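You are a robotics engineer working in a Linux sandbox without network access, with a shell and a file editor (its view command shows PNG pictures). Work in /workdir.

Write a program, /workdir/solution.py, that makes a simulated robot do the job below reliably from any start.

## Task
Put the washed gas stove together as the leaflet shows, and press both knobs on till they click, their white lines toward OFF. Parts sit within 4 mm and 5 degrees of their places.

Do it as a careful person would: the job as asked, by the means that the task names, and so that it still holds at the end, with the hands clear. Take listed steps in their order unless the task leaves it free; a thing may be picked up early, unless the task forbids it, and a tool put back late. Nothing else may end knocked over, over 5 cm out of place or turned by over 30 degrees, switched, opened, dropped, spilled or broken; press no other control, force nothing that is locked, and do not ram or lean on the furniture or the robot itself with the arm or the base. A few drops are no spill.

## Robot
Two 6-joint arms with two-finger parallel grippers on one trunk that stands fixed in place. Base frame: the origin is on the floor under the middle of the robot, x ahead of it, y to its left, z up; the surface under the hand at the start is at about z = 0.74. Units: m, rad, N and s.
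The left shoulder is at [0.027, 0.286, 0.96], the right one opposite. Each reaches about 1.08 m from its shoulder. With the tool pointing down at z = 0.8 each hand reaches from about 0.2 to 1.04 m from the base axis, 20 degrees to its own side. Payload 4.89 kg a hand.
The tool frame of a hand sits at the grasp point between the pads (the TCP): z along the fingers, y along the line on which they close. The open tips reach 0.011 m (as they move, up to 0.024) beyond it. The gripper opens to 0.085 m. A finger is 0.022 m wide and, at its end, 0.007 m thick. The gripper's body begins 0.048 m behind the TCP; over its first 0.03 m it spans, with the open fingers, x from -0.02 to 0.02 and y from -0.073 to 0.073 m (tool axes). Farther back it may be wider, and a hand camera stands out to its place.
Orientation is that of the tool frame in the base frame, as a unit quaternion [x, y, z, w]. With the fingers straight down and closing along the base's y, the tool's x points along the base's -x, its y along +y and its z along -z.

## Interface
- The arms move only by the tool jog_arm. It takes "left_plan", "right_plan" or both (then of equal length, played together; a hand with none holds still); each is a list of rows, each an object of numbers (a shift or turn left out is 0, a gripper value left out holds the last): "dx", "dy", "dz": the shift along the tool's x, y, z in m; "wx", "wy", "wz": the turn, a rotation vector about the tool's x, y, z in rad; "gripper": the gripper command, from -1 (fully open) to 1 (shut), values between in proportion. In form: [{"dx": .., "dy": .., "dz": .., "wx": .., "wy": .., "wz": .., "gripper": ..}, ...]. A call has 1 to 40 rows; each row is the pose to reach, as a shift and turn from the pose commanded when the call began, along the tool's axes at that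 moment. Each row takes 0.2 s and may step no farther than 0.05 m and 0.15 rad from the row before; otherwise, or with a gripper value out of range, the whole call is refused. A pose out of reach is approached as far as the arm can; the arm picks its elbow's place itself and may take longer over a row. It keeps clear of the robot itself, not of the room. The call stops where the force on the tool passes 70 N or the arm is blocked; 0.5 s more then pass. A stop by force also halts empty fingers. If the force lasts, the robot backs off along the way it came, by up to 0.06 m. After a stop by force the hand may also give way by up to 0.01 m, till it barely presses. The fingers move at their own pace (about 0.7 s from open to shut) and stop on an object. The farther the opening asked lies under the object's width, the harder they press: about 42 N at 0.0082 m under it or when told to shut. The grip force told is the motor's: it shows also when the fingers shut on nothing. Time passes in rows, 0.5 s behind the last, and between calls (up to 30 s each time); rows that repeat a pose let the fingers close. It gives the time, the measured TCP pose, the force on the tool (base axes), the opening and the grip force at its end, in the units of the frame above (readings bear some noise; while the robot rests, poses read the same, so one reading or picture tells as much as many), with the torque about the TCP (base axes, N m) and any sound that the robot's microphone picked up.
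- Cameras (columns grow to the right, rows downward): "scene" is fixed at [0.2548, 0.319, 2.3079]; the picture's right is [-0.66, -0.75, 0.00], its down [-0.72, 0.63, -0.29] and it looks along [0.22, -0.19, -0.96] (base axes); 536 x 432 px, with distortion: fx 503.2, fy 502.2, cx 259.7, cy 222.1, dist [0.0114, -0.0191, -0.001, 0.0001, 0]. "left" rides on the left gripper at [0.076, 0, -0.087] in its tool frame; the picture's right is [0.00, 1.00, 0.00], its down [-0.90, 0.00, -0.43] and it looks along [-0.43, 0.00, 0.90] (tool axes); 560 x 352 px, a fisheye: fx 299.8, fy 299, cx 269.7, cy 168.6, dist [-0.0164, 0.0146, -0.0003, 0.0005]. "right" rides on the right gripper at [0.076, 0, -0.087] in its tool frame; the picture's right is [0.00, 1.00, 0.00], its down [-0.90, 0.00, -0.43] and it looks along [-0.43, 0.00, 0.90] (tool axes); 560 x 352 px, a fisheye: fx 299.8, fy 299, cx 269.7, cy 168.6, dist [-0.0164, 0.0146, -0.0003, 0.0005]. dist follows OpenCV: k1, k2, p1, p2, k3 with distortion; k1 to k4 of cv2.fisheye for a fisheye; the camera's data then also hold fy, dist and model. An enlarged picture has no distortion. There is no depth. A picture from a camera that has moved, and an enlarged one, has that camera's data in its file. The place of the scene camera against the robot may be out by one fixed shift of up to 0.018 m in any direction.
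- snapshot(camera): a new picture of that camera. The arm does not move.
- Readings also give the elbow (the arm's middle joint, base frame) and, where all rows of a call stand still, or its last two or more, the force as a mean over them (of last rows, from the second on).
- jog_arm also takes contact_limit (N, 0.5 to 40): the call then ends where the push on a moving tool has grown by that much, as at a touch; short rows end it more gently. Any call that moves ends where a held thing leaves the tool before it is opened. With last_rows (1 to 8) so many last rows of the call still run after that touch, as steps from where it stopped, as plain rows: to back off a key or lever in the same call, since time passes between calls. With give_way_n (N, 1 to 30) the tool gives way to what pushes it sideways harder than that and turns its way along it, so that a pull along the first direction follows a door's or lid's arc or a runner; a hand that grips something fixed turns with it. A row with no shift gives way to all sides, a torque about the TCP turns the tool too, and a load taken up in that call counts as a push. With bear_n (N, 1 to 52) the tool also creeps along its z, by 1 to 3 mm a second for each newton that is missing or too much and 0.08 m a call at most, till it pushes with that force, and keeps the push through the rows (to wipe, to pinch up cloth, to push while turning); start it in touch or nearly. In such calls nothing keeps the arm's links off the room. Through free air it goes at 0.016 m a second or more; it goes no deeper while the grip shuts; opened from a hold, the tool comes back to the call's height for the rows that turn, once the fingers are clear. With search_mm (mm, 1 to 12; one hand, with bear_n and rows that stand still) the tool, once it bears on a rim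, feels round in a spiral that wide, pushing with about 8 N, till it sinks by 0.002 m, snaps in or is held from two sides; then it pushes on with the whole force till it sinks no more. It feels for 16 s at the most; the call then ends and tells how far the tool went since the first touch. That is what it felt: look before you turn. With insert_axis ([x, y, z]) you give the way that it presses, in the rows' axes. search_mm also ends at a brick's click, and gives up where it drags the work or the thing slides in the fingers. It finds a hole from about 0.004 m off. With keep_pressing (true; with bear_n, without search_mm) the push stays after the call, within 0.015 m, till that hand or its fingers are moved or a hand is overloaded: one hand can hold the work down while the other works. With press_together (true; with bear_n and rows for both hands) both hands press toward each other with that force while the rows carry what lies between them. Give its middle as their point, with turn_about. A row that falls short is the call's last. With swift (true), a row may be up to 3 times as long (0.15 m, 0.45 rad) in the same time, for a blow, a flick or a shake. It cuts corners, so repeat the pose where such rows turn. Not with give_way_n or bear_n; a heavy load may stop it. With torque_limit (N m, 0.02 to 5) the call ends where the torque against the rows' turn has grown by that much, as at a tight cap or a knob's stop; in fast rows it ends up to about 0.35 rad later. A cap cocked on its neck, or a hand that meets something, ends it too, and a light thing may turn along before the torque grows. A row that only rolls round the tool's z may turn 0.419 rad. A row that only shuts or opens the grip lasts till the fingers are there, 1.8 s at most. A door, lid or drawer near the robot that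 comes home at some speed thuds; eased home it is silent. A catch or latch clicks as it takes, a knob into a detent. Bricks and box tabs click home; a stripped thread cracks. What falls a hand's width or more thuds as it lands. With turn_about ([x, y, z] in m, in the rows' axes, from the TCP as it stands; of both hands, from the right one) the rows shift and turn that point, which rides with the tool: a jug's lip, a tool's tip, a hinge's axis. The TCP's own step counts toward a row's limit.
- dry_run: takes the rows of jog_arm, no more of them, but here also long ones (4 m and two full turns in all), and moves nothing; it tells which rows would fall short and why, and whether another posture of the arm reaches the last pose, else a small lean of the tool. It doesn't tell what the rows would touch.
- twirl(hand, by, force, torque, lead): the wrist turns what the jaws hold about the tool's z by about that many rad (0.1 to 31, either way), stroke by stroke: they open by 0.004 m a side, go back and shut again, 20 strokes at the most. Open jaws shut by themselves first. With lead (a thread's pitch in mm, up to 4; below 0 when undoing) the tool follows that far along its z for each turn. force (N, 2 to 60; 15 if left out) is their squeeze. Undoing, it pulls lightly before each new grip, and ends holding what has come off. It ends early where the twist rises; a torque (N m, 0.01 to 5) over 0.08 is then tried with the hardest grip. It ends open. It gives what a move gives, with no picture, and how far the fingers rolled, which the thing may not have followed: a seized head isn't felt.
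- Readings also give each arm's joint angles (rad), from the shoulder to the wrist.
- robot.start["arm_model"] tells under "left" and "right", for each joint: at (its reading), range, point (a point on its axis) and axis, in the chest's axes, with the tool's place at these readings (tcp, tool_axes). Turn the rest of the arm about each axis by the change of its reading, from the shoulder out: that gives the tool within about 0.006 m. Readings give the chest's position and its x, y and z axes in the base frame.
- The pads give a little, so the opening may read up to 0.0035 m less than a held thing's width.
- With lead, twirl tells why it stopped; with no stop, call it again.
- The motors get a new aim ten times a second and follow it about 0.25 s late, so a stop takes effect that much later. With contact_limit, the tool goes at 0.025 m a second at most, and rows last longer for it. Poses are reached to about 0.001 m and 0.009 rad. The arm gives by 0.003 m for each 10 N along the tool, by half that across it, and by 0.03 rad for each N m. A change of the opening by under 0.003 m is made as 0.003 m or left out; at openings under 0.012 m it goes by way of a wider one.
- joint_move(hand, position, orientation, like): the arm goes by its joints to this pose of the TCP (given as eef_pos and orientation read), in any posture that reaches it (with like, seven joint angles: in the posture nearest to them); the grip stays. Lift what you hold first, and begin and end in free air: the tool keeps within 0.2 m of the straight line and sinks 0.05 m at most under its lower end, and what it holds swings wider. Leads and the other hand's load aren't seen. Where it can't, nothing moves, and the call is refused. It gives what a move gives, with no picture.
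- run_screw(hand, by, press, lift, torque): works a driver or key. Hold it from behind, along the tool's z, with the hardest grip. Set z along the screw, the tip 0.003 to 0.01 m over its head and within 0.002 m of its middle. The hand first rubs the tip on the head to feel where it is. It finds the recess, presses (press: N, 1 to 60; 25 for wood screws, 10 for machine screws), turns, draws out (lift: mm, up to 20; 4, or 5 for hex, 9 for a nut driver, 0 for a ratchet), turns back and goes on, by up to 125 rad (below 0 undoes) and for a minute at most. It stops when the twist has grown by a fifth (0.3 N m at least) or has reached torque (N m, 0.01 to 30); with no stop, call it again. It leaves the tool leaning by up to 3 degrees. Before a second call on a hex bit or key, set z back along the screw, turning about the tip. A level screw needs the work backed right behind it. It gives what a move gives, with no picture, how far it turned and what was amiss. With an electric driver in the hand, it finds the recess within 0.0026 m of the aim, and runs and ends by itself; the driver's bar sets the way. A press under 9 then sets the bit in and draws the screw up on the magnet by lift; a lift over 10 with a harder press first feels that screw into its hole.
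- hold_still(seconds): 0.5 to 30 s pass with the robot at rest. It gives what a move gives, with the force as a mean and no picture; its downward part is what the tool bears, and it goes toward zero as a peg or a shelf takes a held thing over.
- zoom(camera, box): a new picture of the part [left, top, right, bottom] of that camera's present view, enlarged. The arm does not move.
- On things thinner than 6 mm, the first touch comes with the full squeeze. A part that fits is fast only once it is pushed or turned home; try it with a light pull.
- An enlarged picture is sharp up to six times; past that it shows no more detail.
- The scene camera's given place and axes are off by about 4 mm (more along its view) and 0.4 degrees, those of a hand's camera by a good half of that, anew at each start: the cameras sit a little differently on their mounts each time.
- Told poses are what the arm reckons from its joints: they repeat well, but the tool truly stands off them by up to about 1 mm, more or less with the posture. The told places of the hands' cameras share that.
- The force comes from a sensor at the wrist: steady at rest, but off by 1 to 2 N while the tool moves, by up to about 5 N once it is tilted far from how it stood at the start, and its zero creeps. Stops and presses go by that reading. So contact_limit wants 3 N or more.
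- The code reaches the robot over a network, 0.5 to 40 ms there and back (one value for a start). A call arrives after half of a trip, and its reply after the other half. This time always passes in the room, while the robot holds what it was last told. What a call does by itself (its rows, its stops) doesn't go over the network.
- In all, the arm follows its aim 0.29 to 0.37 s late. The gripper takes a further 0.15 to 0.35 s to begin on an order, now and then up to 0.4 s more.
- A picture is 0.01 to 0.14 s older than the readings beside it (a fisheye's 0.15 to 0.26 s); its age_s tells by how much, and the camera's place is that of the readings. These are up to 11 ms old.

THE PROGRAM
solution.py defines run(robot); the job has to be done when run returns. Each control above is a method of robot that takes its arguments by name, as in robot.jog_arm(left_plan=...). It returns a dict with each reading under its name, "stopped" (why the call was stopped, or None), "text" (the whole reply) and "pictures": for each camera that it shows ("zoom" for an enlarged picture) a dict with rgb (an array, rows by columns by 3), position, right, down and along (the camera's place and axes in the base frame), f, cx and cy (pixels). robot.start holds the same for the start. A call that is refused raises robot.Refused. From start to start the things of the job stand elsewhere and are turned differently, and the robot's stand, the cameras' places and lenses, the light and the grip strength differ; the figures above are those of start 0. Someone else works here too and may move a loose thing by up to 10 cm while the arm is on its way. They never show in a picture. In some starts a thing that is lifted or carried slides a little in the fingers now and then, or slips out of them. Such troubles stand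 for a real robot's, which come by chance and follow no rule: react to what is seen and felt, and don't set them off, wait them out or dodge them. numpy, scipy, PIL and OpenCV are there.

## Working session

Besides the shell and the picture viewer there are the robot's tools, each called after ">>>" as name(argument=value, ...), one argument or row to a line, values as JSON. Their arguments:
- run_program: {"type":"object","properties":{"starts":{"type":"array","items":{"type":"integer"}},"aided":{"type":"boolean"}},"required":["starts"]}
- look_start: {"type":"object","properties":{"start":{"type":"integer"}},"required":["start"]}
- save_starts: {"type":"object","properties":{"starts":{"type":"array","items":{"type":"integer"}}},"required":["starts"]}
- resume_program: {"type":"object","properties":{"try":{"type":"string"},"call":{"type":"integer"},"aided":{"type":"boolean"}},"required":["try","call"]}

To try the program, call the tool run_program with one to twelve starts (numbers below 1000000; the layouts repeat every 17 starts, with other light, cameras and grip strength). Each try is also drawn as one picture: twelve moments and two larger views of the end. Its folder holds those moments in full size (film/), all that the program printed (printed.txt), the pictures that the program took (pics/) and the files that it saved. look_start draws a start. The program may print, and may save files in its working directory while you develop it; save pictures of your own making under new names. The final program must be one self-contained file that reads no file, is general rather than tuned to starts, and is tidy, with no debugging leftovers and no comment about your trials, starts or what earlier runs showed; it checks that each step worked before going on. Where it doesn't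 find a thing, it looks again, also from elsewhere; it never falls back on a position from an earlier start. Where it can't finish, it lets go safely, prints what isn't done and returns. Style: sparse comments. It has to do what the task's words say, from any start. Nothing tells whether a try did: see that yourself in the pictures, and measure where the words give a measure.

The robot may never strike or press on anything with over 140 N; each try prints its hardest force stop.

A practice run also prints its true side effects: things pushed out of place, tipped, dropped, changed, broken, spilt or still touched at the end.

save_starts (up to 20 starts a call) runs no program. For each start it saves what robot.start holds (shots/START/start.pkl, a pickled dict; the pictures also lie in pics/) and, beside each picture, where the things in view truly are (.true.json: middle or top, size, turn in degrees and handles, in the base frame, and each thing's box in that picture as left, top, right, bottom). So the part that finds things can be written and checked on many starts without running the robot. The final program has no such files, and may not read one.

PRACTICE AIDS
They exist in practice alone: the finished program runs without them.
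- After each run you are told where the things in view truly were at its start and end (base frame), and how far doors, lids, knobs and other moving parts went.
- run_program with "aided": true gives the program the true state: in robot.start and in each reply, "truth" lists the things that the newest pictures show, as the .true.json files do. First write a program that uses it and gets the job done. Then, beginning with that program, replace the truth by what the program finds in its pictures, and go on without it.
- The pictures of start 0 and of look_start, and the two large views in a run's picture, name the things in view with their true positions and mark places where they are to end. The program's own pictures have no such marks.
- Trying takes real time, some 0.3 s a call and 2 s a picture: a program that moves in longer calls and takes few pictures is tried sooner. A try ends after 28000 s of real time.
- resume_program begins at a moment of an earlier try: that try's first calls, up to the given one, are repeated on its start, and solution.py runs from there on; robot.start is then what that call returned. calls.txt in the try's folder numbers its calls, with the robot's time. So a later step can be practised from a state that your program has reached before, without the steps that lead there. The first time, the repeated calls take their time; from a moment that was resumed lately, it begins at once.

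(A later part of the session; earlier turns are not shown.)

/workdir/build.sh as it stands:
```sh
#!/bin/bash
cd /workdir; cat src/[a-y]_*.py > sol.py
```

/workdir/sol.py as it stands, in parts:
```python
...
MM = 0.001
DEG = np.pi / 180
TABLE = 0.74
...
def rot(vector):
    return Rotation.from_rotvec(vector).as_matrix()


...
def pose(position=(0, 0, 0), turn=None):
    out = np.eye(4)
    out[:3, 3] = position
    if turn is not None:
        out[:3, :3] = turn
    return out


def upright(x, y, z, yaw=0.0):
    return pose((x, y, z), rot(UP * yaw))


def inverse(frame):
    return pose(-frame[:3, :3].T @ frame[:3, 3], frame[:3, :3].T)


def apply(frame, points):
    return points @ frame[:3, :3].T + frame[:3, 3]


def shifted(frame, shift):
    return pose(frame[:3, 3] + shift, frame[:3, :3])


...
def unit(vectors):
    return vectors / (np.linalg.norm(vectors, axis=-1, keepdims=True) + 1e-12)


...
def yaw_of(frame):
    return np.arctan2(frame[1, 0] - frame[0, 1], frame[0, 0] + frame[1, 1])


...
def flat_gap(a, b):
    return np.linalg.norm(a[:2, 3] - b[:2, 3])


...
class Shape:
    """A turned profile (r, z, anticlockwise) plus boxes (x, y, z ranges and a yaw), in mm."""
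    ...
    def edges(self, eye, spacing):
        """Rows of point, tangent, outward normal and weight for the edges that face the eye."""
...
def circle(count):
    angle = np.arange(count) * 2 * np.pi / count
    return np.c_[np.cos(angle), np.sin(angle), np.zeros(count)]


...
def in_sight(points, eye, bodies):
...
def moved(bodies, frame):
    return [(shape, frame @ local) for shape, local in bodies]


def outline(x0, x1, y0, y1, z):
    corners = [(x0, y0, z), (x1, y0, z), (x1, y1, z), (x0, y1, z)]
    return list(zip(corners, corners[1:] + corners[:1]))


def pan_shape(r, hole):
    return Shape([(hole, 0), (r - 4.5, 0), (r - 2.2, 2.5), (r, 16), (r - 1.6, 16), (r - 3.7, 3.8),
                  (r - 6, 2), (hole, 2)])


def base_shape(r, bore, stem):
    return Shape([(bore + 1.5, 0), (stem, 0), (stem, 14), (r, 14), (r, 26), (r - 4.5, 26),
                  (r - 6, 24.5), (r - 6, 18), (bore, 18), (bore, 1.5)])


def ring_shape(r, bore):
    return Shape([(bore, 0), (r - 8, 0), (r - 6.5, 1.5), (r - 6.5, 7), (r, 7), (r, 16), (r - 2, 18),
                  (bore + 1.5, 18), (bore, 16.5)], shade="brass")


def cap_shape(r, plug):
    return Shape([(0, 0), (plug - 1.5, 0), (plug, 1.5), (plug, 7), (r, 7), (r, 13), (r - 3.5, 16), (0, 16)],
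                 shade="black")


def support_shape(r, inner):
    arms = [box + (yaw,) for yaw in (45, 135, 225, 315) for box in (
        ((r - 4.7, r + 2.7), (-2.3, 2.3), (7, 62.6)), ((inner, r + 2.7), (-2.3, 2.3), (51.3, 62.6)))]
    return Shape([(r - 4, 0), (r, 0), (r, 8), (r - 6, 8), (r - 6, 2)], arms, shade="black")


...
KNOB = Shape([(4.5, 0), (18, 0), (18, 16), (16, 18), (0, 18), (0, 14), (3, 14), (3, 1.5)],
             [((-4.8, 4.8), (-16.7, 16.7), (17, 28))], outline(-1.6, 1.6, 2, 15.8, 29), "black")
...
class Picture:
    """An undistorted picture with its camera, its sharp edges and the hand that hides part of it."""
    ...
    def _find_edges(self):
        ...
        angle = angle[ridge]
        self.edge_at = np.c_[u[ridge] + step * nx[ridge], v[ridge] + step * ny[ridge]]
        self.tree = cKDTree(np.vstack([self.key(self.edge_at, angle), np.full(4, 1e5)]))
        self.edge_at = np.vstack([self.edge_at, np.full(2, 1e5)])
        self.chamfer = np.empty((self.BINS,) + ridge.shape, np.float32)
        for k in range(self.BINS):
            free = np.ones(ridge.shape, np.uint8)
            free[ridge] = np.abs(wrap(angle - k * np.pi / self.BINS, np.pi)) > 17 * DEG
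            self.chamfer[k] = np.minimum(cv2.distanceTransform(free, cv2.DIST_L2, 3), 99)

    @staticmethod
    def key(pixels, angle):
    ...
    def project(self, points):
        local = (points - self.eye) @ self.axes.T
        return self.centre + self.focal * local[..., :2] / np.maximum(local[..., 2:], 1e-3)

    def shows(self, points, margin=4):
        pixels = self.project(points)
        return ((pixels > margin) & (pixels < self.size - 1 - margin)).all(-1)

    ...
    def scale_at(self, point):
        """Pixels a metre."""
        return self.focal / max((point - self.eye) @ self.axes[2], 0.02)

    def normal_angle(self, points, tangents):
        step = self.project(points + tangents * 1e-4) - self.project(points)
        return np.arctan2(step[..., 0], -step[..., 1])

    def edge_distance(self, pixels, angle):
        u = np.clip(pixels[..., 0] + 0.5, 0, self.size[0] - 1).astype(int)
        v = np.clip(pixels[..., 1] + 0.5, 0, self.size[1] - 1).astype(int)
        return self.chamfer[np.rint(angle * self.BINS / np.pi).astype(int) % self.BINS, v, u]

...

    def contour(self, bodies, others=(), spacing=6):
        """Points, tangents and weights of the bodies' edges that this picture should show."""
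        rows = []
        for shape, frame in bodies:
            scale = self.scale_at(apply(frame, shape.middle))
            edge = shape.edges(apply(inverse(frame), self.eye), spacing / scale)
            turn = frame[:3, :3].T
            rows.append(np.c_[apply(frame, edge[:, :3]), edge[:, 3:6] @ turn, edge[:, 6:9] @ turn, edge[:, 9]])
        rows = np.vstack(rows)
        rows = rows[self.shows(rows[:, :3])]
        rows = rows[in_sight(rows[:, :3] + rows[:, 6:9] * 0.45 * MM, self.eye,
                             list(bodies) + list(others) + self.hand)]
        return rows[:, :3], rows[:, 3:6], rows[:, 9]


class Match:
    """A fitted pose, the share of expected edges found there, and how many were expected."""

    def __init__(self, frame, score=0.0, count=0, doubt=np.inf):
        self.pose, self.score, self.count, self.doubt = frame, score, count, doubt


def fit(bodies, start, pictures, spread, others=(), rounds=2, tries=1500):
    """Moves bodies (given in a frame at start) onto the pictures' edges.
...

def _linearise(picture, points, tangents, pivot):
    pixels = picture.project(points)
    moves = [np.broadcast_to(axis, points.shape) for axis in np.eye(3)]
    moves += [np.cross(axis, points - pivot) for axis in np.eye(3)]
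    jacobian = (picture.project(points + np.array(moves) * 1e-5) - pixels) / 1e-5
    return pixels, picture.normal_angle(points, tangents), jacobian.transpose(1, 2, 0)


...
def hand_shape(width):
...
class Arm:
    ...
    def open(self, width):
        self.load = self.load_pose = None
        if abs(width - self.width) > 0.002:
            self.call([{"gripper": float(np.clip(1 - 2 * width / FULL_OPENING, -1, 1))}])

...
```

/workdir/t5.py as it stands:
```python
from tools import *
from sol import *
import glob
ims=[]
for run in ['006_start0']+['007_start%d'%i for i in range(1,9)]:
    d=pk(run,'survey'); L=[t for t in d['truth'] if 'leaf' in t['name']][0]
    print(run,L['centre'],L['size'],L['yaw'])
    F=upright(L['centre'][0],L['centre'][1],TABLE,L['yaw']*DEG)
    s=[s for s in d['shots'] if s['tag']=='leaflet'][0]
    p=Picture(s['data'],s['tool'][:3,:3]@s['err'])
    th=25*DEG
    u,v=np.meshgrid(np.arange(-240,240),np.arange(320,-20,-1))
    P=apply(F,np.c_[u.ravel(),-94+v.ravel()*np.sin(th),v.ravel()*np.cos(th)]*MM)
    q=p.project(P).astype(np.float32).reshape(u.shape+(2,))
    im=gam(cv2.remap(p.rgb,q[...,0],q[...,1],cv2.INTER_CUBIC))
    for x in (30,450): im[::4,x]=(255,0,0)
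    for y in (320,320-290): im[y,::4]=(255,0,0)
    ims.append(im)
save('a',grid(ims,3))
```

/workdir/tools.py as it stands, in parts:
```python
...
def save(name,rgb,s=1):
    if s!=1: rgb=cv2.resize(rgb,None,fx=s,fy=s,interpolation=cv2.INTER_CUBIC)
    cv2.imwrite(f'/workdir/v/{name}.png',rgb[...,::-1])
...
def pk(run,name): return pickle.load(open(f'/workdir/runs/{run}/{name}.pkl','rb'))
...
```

View /workdir/v/a.png

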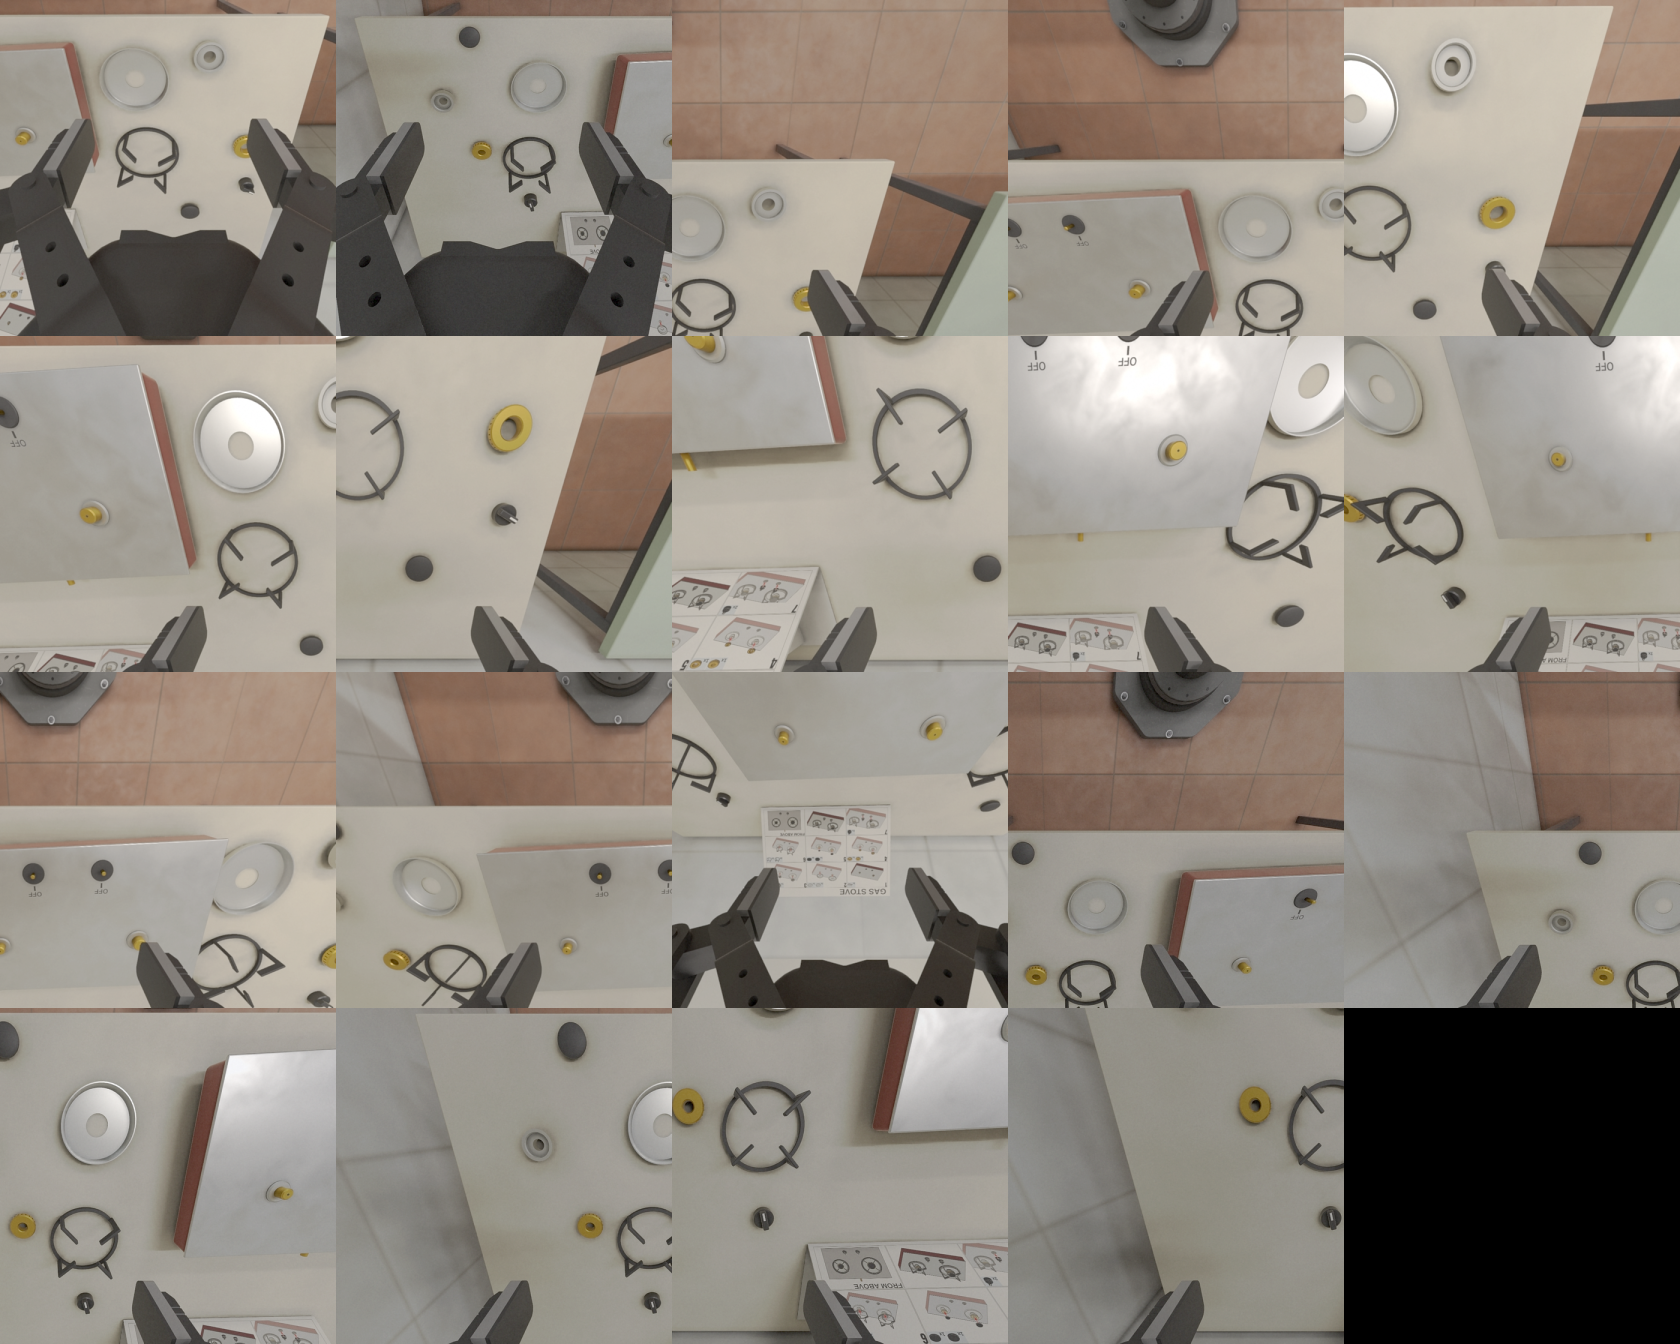

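```bash
cd /workdir && sed -i "s/L=\[t for t in d\['truth'\] if 'leaf' in t\['name'\]\]\[0\]/L=[t for t in d['truth'] if 'leaf' in t['name']]\n    if not L: continue\n    L=L[0]/" t5.py && python3 t5.py
```

```text
006_start0 [1.088, -0.046, 0.873] [0.42, 0.193, 0.265] -88.0
007_start1 [1.097, -0.056, 0.873] [0.42, 0.193, 0.265] -89.0
007_start2 [0.954, 0.185, 0.873] [0.42, 0.193, 0.265] -96.0
007_start3 [1.075, 0.04, 0.873] [0.42, 0.193, 0.265] -86.0
007_start4 [0.995, 0.0, 0.873] [0.42, 0.193, 0.265] -98.0
007_start6 [1.138, -0.186, 0.873] [0.42, 0.193, 0.265] -93.0
007_start7 [1.095, 0.028, 0.873] [0.42, 0.193, 0.265] -94.0
007_start8 [0.984, -0.098, 0.873] [0.42, 0.193, 0.265] -80.0
```

View /workdir/v/a.png

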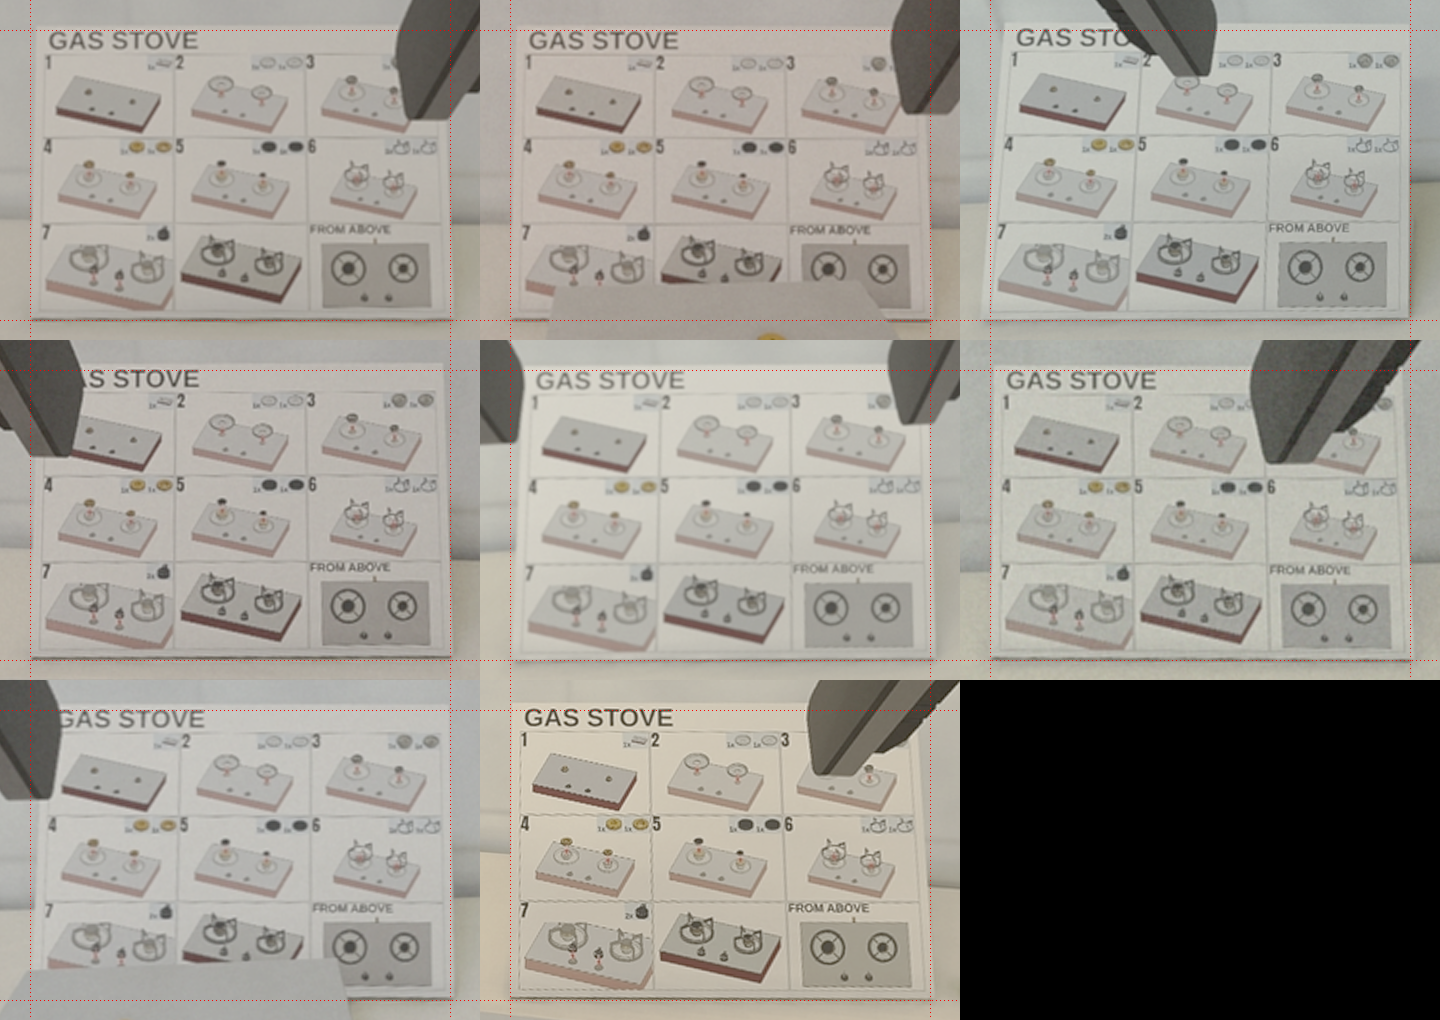

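```bash
cd /workdir && sed -i 's/th=25\*DEG/th=29*DEG/; /im\[::4,x\]/d; /im\[y,::4\]/d' t5.py && cat >> t5.py <<'E'
m=np.median(np.array(ims),0).astype(np.uint8); m=cv2.resize(m,None,fx=3,fy=3,interpolation=cv2.INTER_CUBIC)
for u in range(-200,201,50): m[::6,(u+240)*3]=(255,0,0); cv2.putText(m,str(u),((u+240)*3,20),0,.6,(255,0,0),1)
for v in range(0,301,50): m[(320-v)*3,::6]=(255,0,0); cv2.putText(m,str(v),(0,(320-v)*3),0,.6,(255,0,0),1)
save('a',m)
E
python3 t5.py >/dev/null
```

```text
(no output)
```

View /workdir/v/a.png

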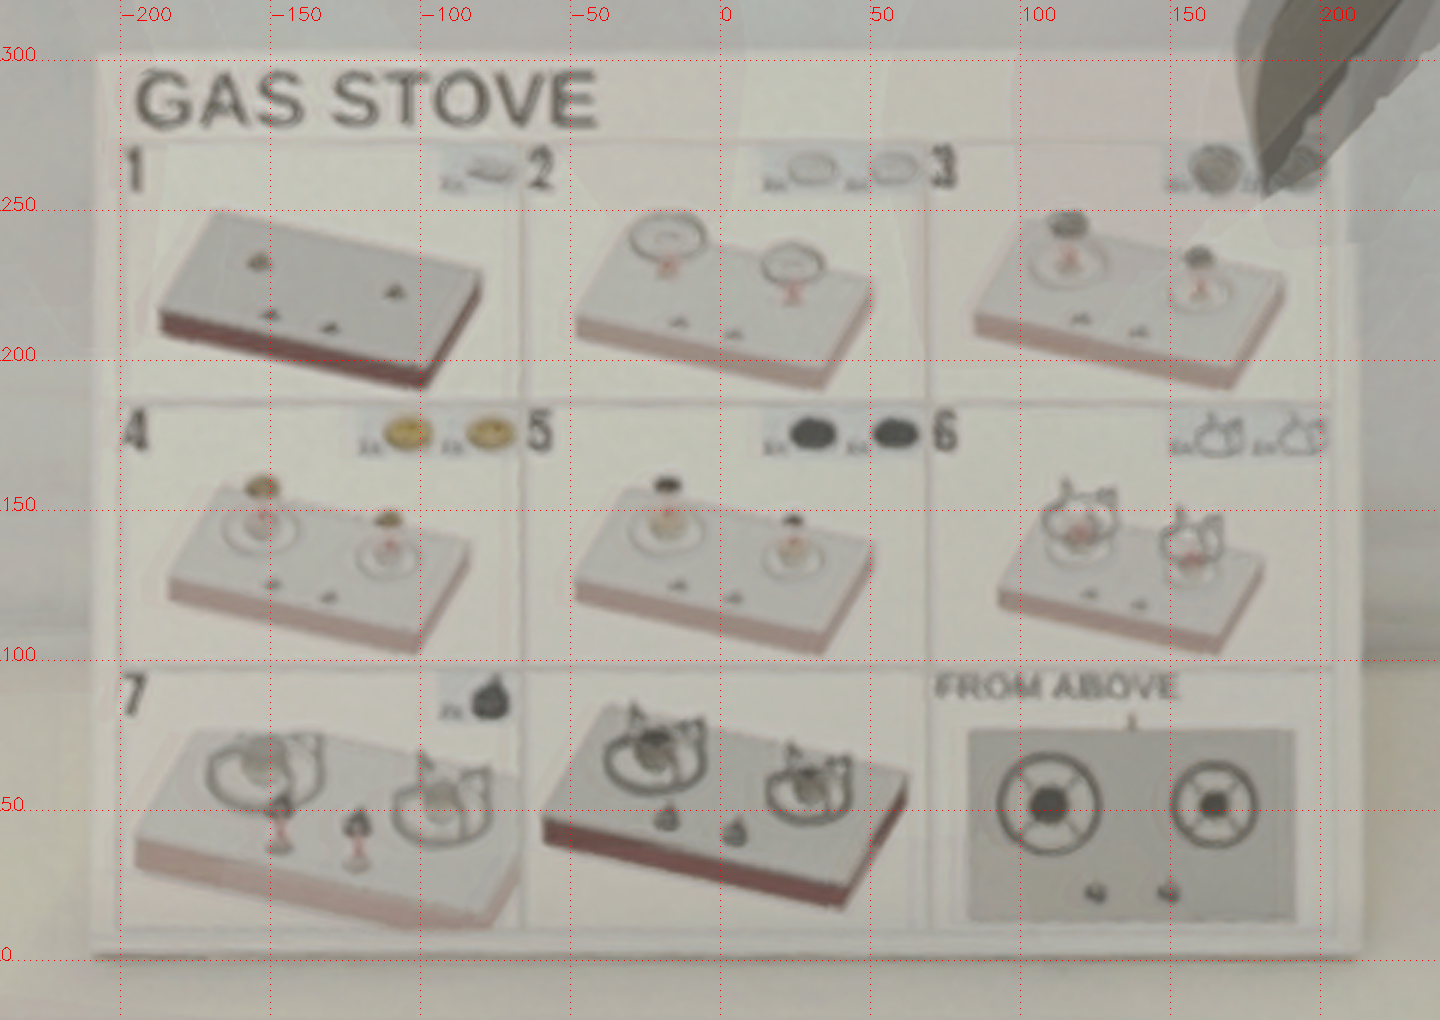

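```bash
cd /workdir && python3 - <<'E'
import re
s=open('src/c_vision.py').read()
old=s[s.index("    def contour(self"):s.index("class Match:")]
new='''    def outlines(self, bodies, spacing):
        rows = []
        for shape, frame in bodies:
            scale = self.scale_at(apply(frame, shape.middle))
            edge = shape.edges(apply(inverse(frame), self.eye), spacing / scale)
            turn = frame[:3, :3].T
            rows.append(np.c_[apply(frame, edge[:, :3]), edge[:, 3:6] @ turn, edge[:, 6:9] @ turn, edge[:, 9]])
        return np.vstack(rows)

    def unhidden(self, rows, bodies):
        rows = rows[in_sight(rows[:, :3] + rows[:, 6:9] * 0.45 * MM, self.eye, bodies)]
        return rows[:, :3], rows[:, 3:6], rows[:, 9]

    def contour(self, bodies, others=(), spacing=6):
        """Points, tangents and weights of the bodies' edges that this picture should show."""
        rows = self.outlines(bodies, spacing)
        return self.unhidden(rows[self.shows(rows[:, :3])], list(bodies) + list(others) + self.hand)

    def face(self, shape, frame, others=()):
        """Colours of the shape's visible surface."""
        points, normals = apply(frame, shape.skin), shape.skin_normal @ frame[:3, :3].T
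        facing = ((unit(self.eye - points) * normals).sum(1) > 0.3) & self.shows(points)
        points = (points + normals * 0.6 * MM)[facing]
        points = points[in_sight(points, self.eye, [(shape, frame)] + list(others) + self.hand)]
        if len(points) > 8 and shape.reach < 0.05:
            pairs = np.random.default_rng(0).integers(len(points), size=(2, 150))
            points = points[pairs[0]] * 0.75 + points[pairs[1]] * 0.25
        return self.colours(points)

    def shade(self, shape, frame, others=()):
        """Whether what lies at this pose is black, brass or steel."""
        colours = self.face(shape, frame, others)
        if len(colours) < 8:
            return None
        around = self.colours(apply(frame, shape.middle) + circle(40) * (shape.reach + 0.012))
        light = np.percentile(around.mean(1), 75)
        tint = colours / (np.percentile(around, 75, axis=0) + 5)
        if np.percentile(1 - tint[:, 2] / (tint[:, :2].mean(1) + 0.05), 60) > 0.35:
            return "brass"
        return "black" if np.percentile(colours.mean(1), 35) < 0.45 * light else "steel"


'''
s=s.replace(old,new)
s=s.replace('''def _linearise(''','''def scan(bodies, attitudes, picture, area, keep=3, blur=2.5):
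    """The best (merit, pose) for bodies in any of some attitudes over an area (x0, x1, y0, y1)."""
    random = np.random.default_rng(0)
    pivot = np.mean([apply(local, shape.middle) for shape, local in bodies], 0)
    size = max(shape.reach for shape, _ in bodies)
    low, high = np.array(area[0::2]), np.array(area[1::2])
    tiles = np.ceil((high - low) / max(0.33 * (picture.eye[2] - TABLE), 0.05)).astype(int)
    half = (high - low) / tiles / 2
    found = []
    for tile, attitude in itertools.product(np.ndindex(*tiles), attitudes):
        frame = shifted(attitude, np.r_[low + half * (2 * np.array(tile) + 1) - apply(attitude, pivot)[:2], 0])
        middle = apply(frame, pivot)
        scale = picture.scale_at(middle)
        ticks = [np.linspace(-h, h, min(int(2 * h * scale / blur / 1.2) + 2, 90)) for h in half]
        shifts = np.stack(np.meshgrid(*ticks, [0.0]), -1).reshape(-1, 3)
        shifts = shifts[picture.shows(middle + shifts)]
        if not len(shifts):
            continue
        placed = moved(bodies, frame)
        rows = picture.outlines(placed, max(5, size * scale / 6))
        points, tangents, weight = picture.unhidden(random.permutation(rows)[:220], placed)
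        if len(points) < 12:
            continue
        angle = picture.normal_angle(points, tangents)
        merit = np.zeros(len(shifts))
        for part, survivors in ((slice(0, 14), 300), (slice(14, 45), 30), (slice(45, None), 30)):
            away = picture.edge_distance(picture.project(points[part] + shifts[:, None]), angle[part])
            merit += (1 / (1 + (away / blur) ** 2)) @ weight[part]
            best = np.argsort(-merit)[:survivors]
            merit, shifts = merit[best], shifts[best]
        other = np.linalg.norm(shifts - shifts[0], axis=1) > 0.5 * size
        found += [(merit[k] / weight.sum(), shifted(frame, shifts[k])) for k in {0, other.argmax()}]
    return distinct(found, 0.4 * size)[:keep]


def distinct(found, apart):
    """The (merit, pose, ...) entries, best first, without those next to a better one."""
    kept = []
    for entry in sorted(found, key=lambda entry: -entry[0]):
        if all(flat_gap(entry[1], other[1]) > apart for other in kept):
            kept.append(entry)
            if len(kept) > 30:
                break
    return kept


def around(point, span):
    return point[0] - span, point[0] + span, point[1] - span, point[1] + span


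def _linearise(''',1)
s=s.replace('''        return self.chamfer[np.rint(angle * self.BINS / np.pi).astype(int) % self.BINS, v, u]''','''        return self.chamfer[np.rint(angle * self.BINS / np.pi).astype(int) % self.BINS, v, u]''')
s=s.replace('''            self.chamfer[k] = np.minimum(cv2.distanceTransform(free, cv2.DIST_L2, 3), 99)
''','''            self.chamfer[k] = np.minimum(cv2.distanceTransform(free, cv2.DIST_L2, 3), 99)
        self.chamfer[:, [0, -1]] = self.chamfer[:, :, [0, -1]] = 1.5 * 2.5
''').replace("1.5 * 2.5","4.0")
s=s.replace("        around = self.colours(","        ground = self.colours(").replace("np.percentile(around.mean(1), 75)","np.percentile(ground.mean(1), 75)").replace("np.percentile(around, 75, axis=0)","np.percentile(ground, 75, axis=0)")
open('src/c_vision.py','w').write(s)
E
cat >> src/b_shapes.py <<'E'
HOB = Shape(boxes=[((-232, 232), (-148.5, 123.5), (0, 70)), ((-5, 5), (123, 148.5), (28, 38))])


def leaflet_bodies():
    """The leaning board, with the lower edges of its drawings, and the room its stand takes."""
    drawings = [(-189, 208, -100, 190), (-50, 208, 32, 190), (83, 208, 168, 190), (-186, 120, -103, 102),
                (-50, 120, 32, 102), (91, 118, 164, 102), (-61, 39, 39, 17)]
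    lines = outline(81, 189, 13, 77, 0)
    for u0, v0, u1, v1 in drawings:
        lines += [((u0, v0, 0), (u1, v1, 0)), ((u1, v1, 0), (u1 + 18, v1 + 31, 0))]
    board = Shape(boxes=[((-210, 210), (0, 303), (-3, 0))], lines=lines)
    stand = Shape(boxes=[((-210, 210), (y, 97), (0, z)) for y, z in ((-35, 100), (10, 180), (53, 265))])
    return (board, pose((0, -0.094, 0), rot((61 * DEG, 0, 0)))), (stand, pose())


BOARD, STAND = leaflet_bodies()
E
./build.sh; cat > t6.py <<'E'
from tools import *
from sol import *
import time,sys
SH={'large drip pan':pan_shape(68,20),'small drip pan':pan_shape(56,17),'large burner base':base_shape(30,11.5,20),'small burner base':base_shape(23,8.5,17),
'large flame ring':ring_shape(30,15),'small flame ring':ring_shape(23,8),'large burner cap':cap_shape(26,14.5),'small burner cap':cap_shape(19,7.5),
'large pan support':support_shape(75.5,34.4),'small pan support':support_shape(63.5,27.4),'stove knob':KNOB}
def load(run):
    d=pk(run,'survey'); hs=hand_shape(0.085)
    P=[(s['tag'],Picture(s['data'],s['tool'][:3,:3]@s['err'],[(hs,s['tool'])])) for s in d['shots'] if s['tag']!='cal']
    return P,d['truth']
RUNS=['006_start0']+['007_start%d'%i for i in range(1,9)]
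if __name__=='__main__':
  for run in RUNS[:int(sys.argv[1])]:
    P,T=load(run); print(run)
    t0=time.time()
    lp=[p for t,p in P if t=='leaflet'][0]
    c=scan([BOARD],[upright(0,0,TABLE,a*DEG) for a in range(-122,-57,4)],lp,(0.85,1.3,-0.35,0.35),blur=3.5)
    ms=[fit([BOARD],f,[lp],(.015,.015,0,0,0,3*DEG)) for _,f in c]
    L=[t for t in T if 'leaf' in t['name']]
    print(' leaflet',[(round(a[0],2),round(m.score,2),np.round(m.pose[:2,3],3),round(yaw_of(m.pose)/DEG,1)) for a,m in zip(c,ms)],[(l['centre'],l['yaw']) for l in L],round(time.time()-t0,1))
    for n,sh in SH.items():
        t0=time.time(); core=Shape(sh.profile/MM,shade=sh.shade)
        tr=[np.array(t['centre']) for t in T if t['name']==n]
        res=[]
        for tag,p in P:
            if tag=='leaflet': continue
            for mer,f in scan([(core,pose())],[upright(0,0,TABLE)],p,(0.33,1.2,-0.85,0.9)):
                if mer<0.45: continue
                e=min(np.linalg.norm(f[:2,3]-c[:2]) for c in tr)
                res.append((e<0.008,round(mer,2),p.shade(core,f)))
        good=sorted([r[1:] for r in res if r[0]],key=lambda r:-r[0]); bad=sorted([r[1:] for r in res if not r[0] and r[2]==sh.shade],key=lambda r:-r[0])
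        print('  ',n,round(time.time()-t0,1),' '.join(f'{a}{str(b)[:2]}' for a,b in good),'| bad',len(bad),[float(b[0]) for b in bad[:3]])
E
python3 t6.py 2
```

```text
006_start0
 leaflet [(np.float64(0.87), np.float64(0.92), array([ 1.085, -0.048]), np.float64(-87.9)), (np.float64(0.58), np.float64(0.27), array([ 1.297, -0.052]), np.float64(-73.9)), (np.float64(0.56), np.float64(0.3), array([1.136, 0.076]), np.float64(-110.2))] [([1.088, -0.046, 0.873], -88.0)] 1.3
   large drip pan 2.3 0.79st 0.76st 0.67st 0.6st 0.55st 0.49st | bad 14 [0.56, 0.54, 0.53]
   small drip pan 2.3 0.82st 0.77st 0.73st 0.64st 0.62st 0.59st | bad 11 [0.55, 0.54, 0.53]
   large burner base 2.3 0.85st 0.72st 0.6st | bad 6 [0.6, 0.56, 0.48]
   small burner base 2.3 0.75st 0.67st | bad 10 [0.68, 0.61, 0.56]
   large flame ring 2.2 0.76br 0.73br | bad 5 [0.52, 0.52, 0.52]
   small flame ring 2.2 0.84br 0.8br 0.76br 0.75br 0.75br 0.72br 0.71br | bad 9 [0.65, 0.63, 0.6]
   large burner cap 1.8 0.88bl 0.87bl 0.79bl 0.79bl 0.74bl | bad 1 [0.47]
   small burner cap 1.8 0.85bl 0.84bl 0.68bl | bad 11 [0.87, 0.87, 0.8]
   large pan support 1.9 0.85bl 0.8bl 0.79bl 0.72bl 0.68bl 0.68bl 0.65bl 0.62bl | bad 2 [0.47, 0.46]
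   small pan support 1.9 0.81bl 0.79bl 0.74bl 0.73bl 0.72bl 0.69bl 0.65bl 0.54bl | bad 1 [0.53]
   stove knob 1.8 0.8bl 0.77bl 0.76bl 0.76bl 0.75bl 0.73bl 0.73bl | bad 6 [0.81, 0.79, 0.79]
007_start1
 leaflet [(np.float64(0.77), np.float64(0.74), array([ 1.093, -0.057]), np.float64(-89.3)), (np.float64(0.58), np.float64(0.37), array([ 1.321, -0.085]), np.float64(-86.8)), (np.float64(0.57), np.float64(0.38), array([1.317, 0.089]), np.float64(-89.9))] [([1.097, -0.056, 0.873], -89.0)] 1.2
   large drip pan 2.3 0.85st 0.76st 0.72st 0.56st 0.53st | bad 7 [0.55, 0.5, 0.49]
   small drip pan 2.3 0.81st 0.77st 0.7st 0.59st 0.5st | bad 9 [0.61, 0.56, 0.53]
   large burner base 2.3 0.79st 0.74st | bad 12 [0.62, 0.58, 0.58]
   small burner base 2.3 0.83st 0.81st 0.78st 0.78st 0.77st 0.74st 0.74st 0.73st | bad 12 [0.7, 0.55, 0.54]
   large flame ring 2.2 0.8br 0.79br 0.77br 0.76br 0.75br 0.74br 0.63br | bad 5 [0.49, 0.49, 0.47]
   small flame ring 2.1 0.79br 0.74br | bad 16 [0.73, 0.64, 0.63]
   large burner cap 1.9 0.84bl 0.83bl 0.78bl 0.77bl 0.75bl 0.74bl 0.72bl 0.63bl | bad 2 [0.46, 0.45]
   small burner cap 1.8 0.83bl 0.8bl 0.68bl | bad 17 [0.87, 0.83, 0.82]
   large pan support 1.9 0.84bl 0.77bl 0.73bl | bad 1 [0.5]
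   small pan support 2.0 0.8bl 0.78bl 0.73bl 0.73bl 0.63bl | bad 2 [0.52, 0.48]
   stove knob 1.9 0.83bl 0.81bl 0.79bl 0.78bl 0.78bl 0.78bl 0.77bl 0.75bl | bad 9 [0.79, 0.78, 0.77]
```

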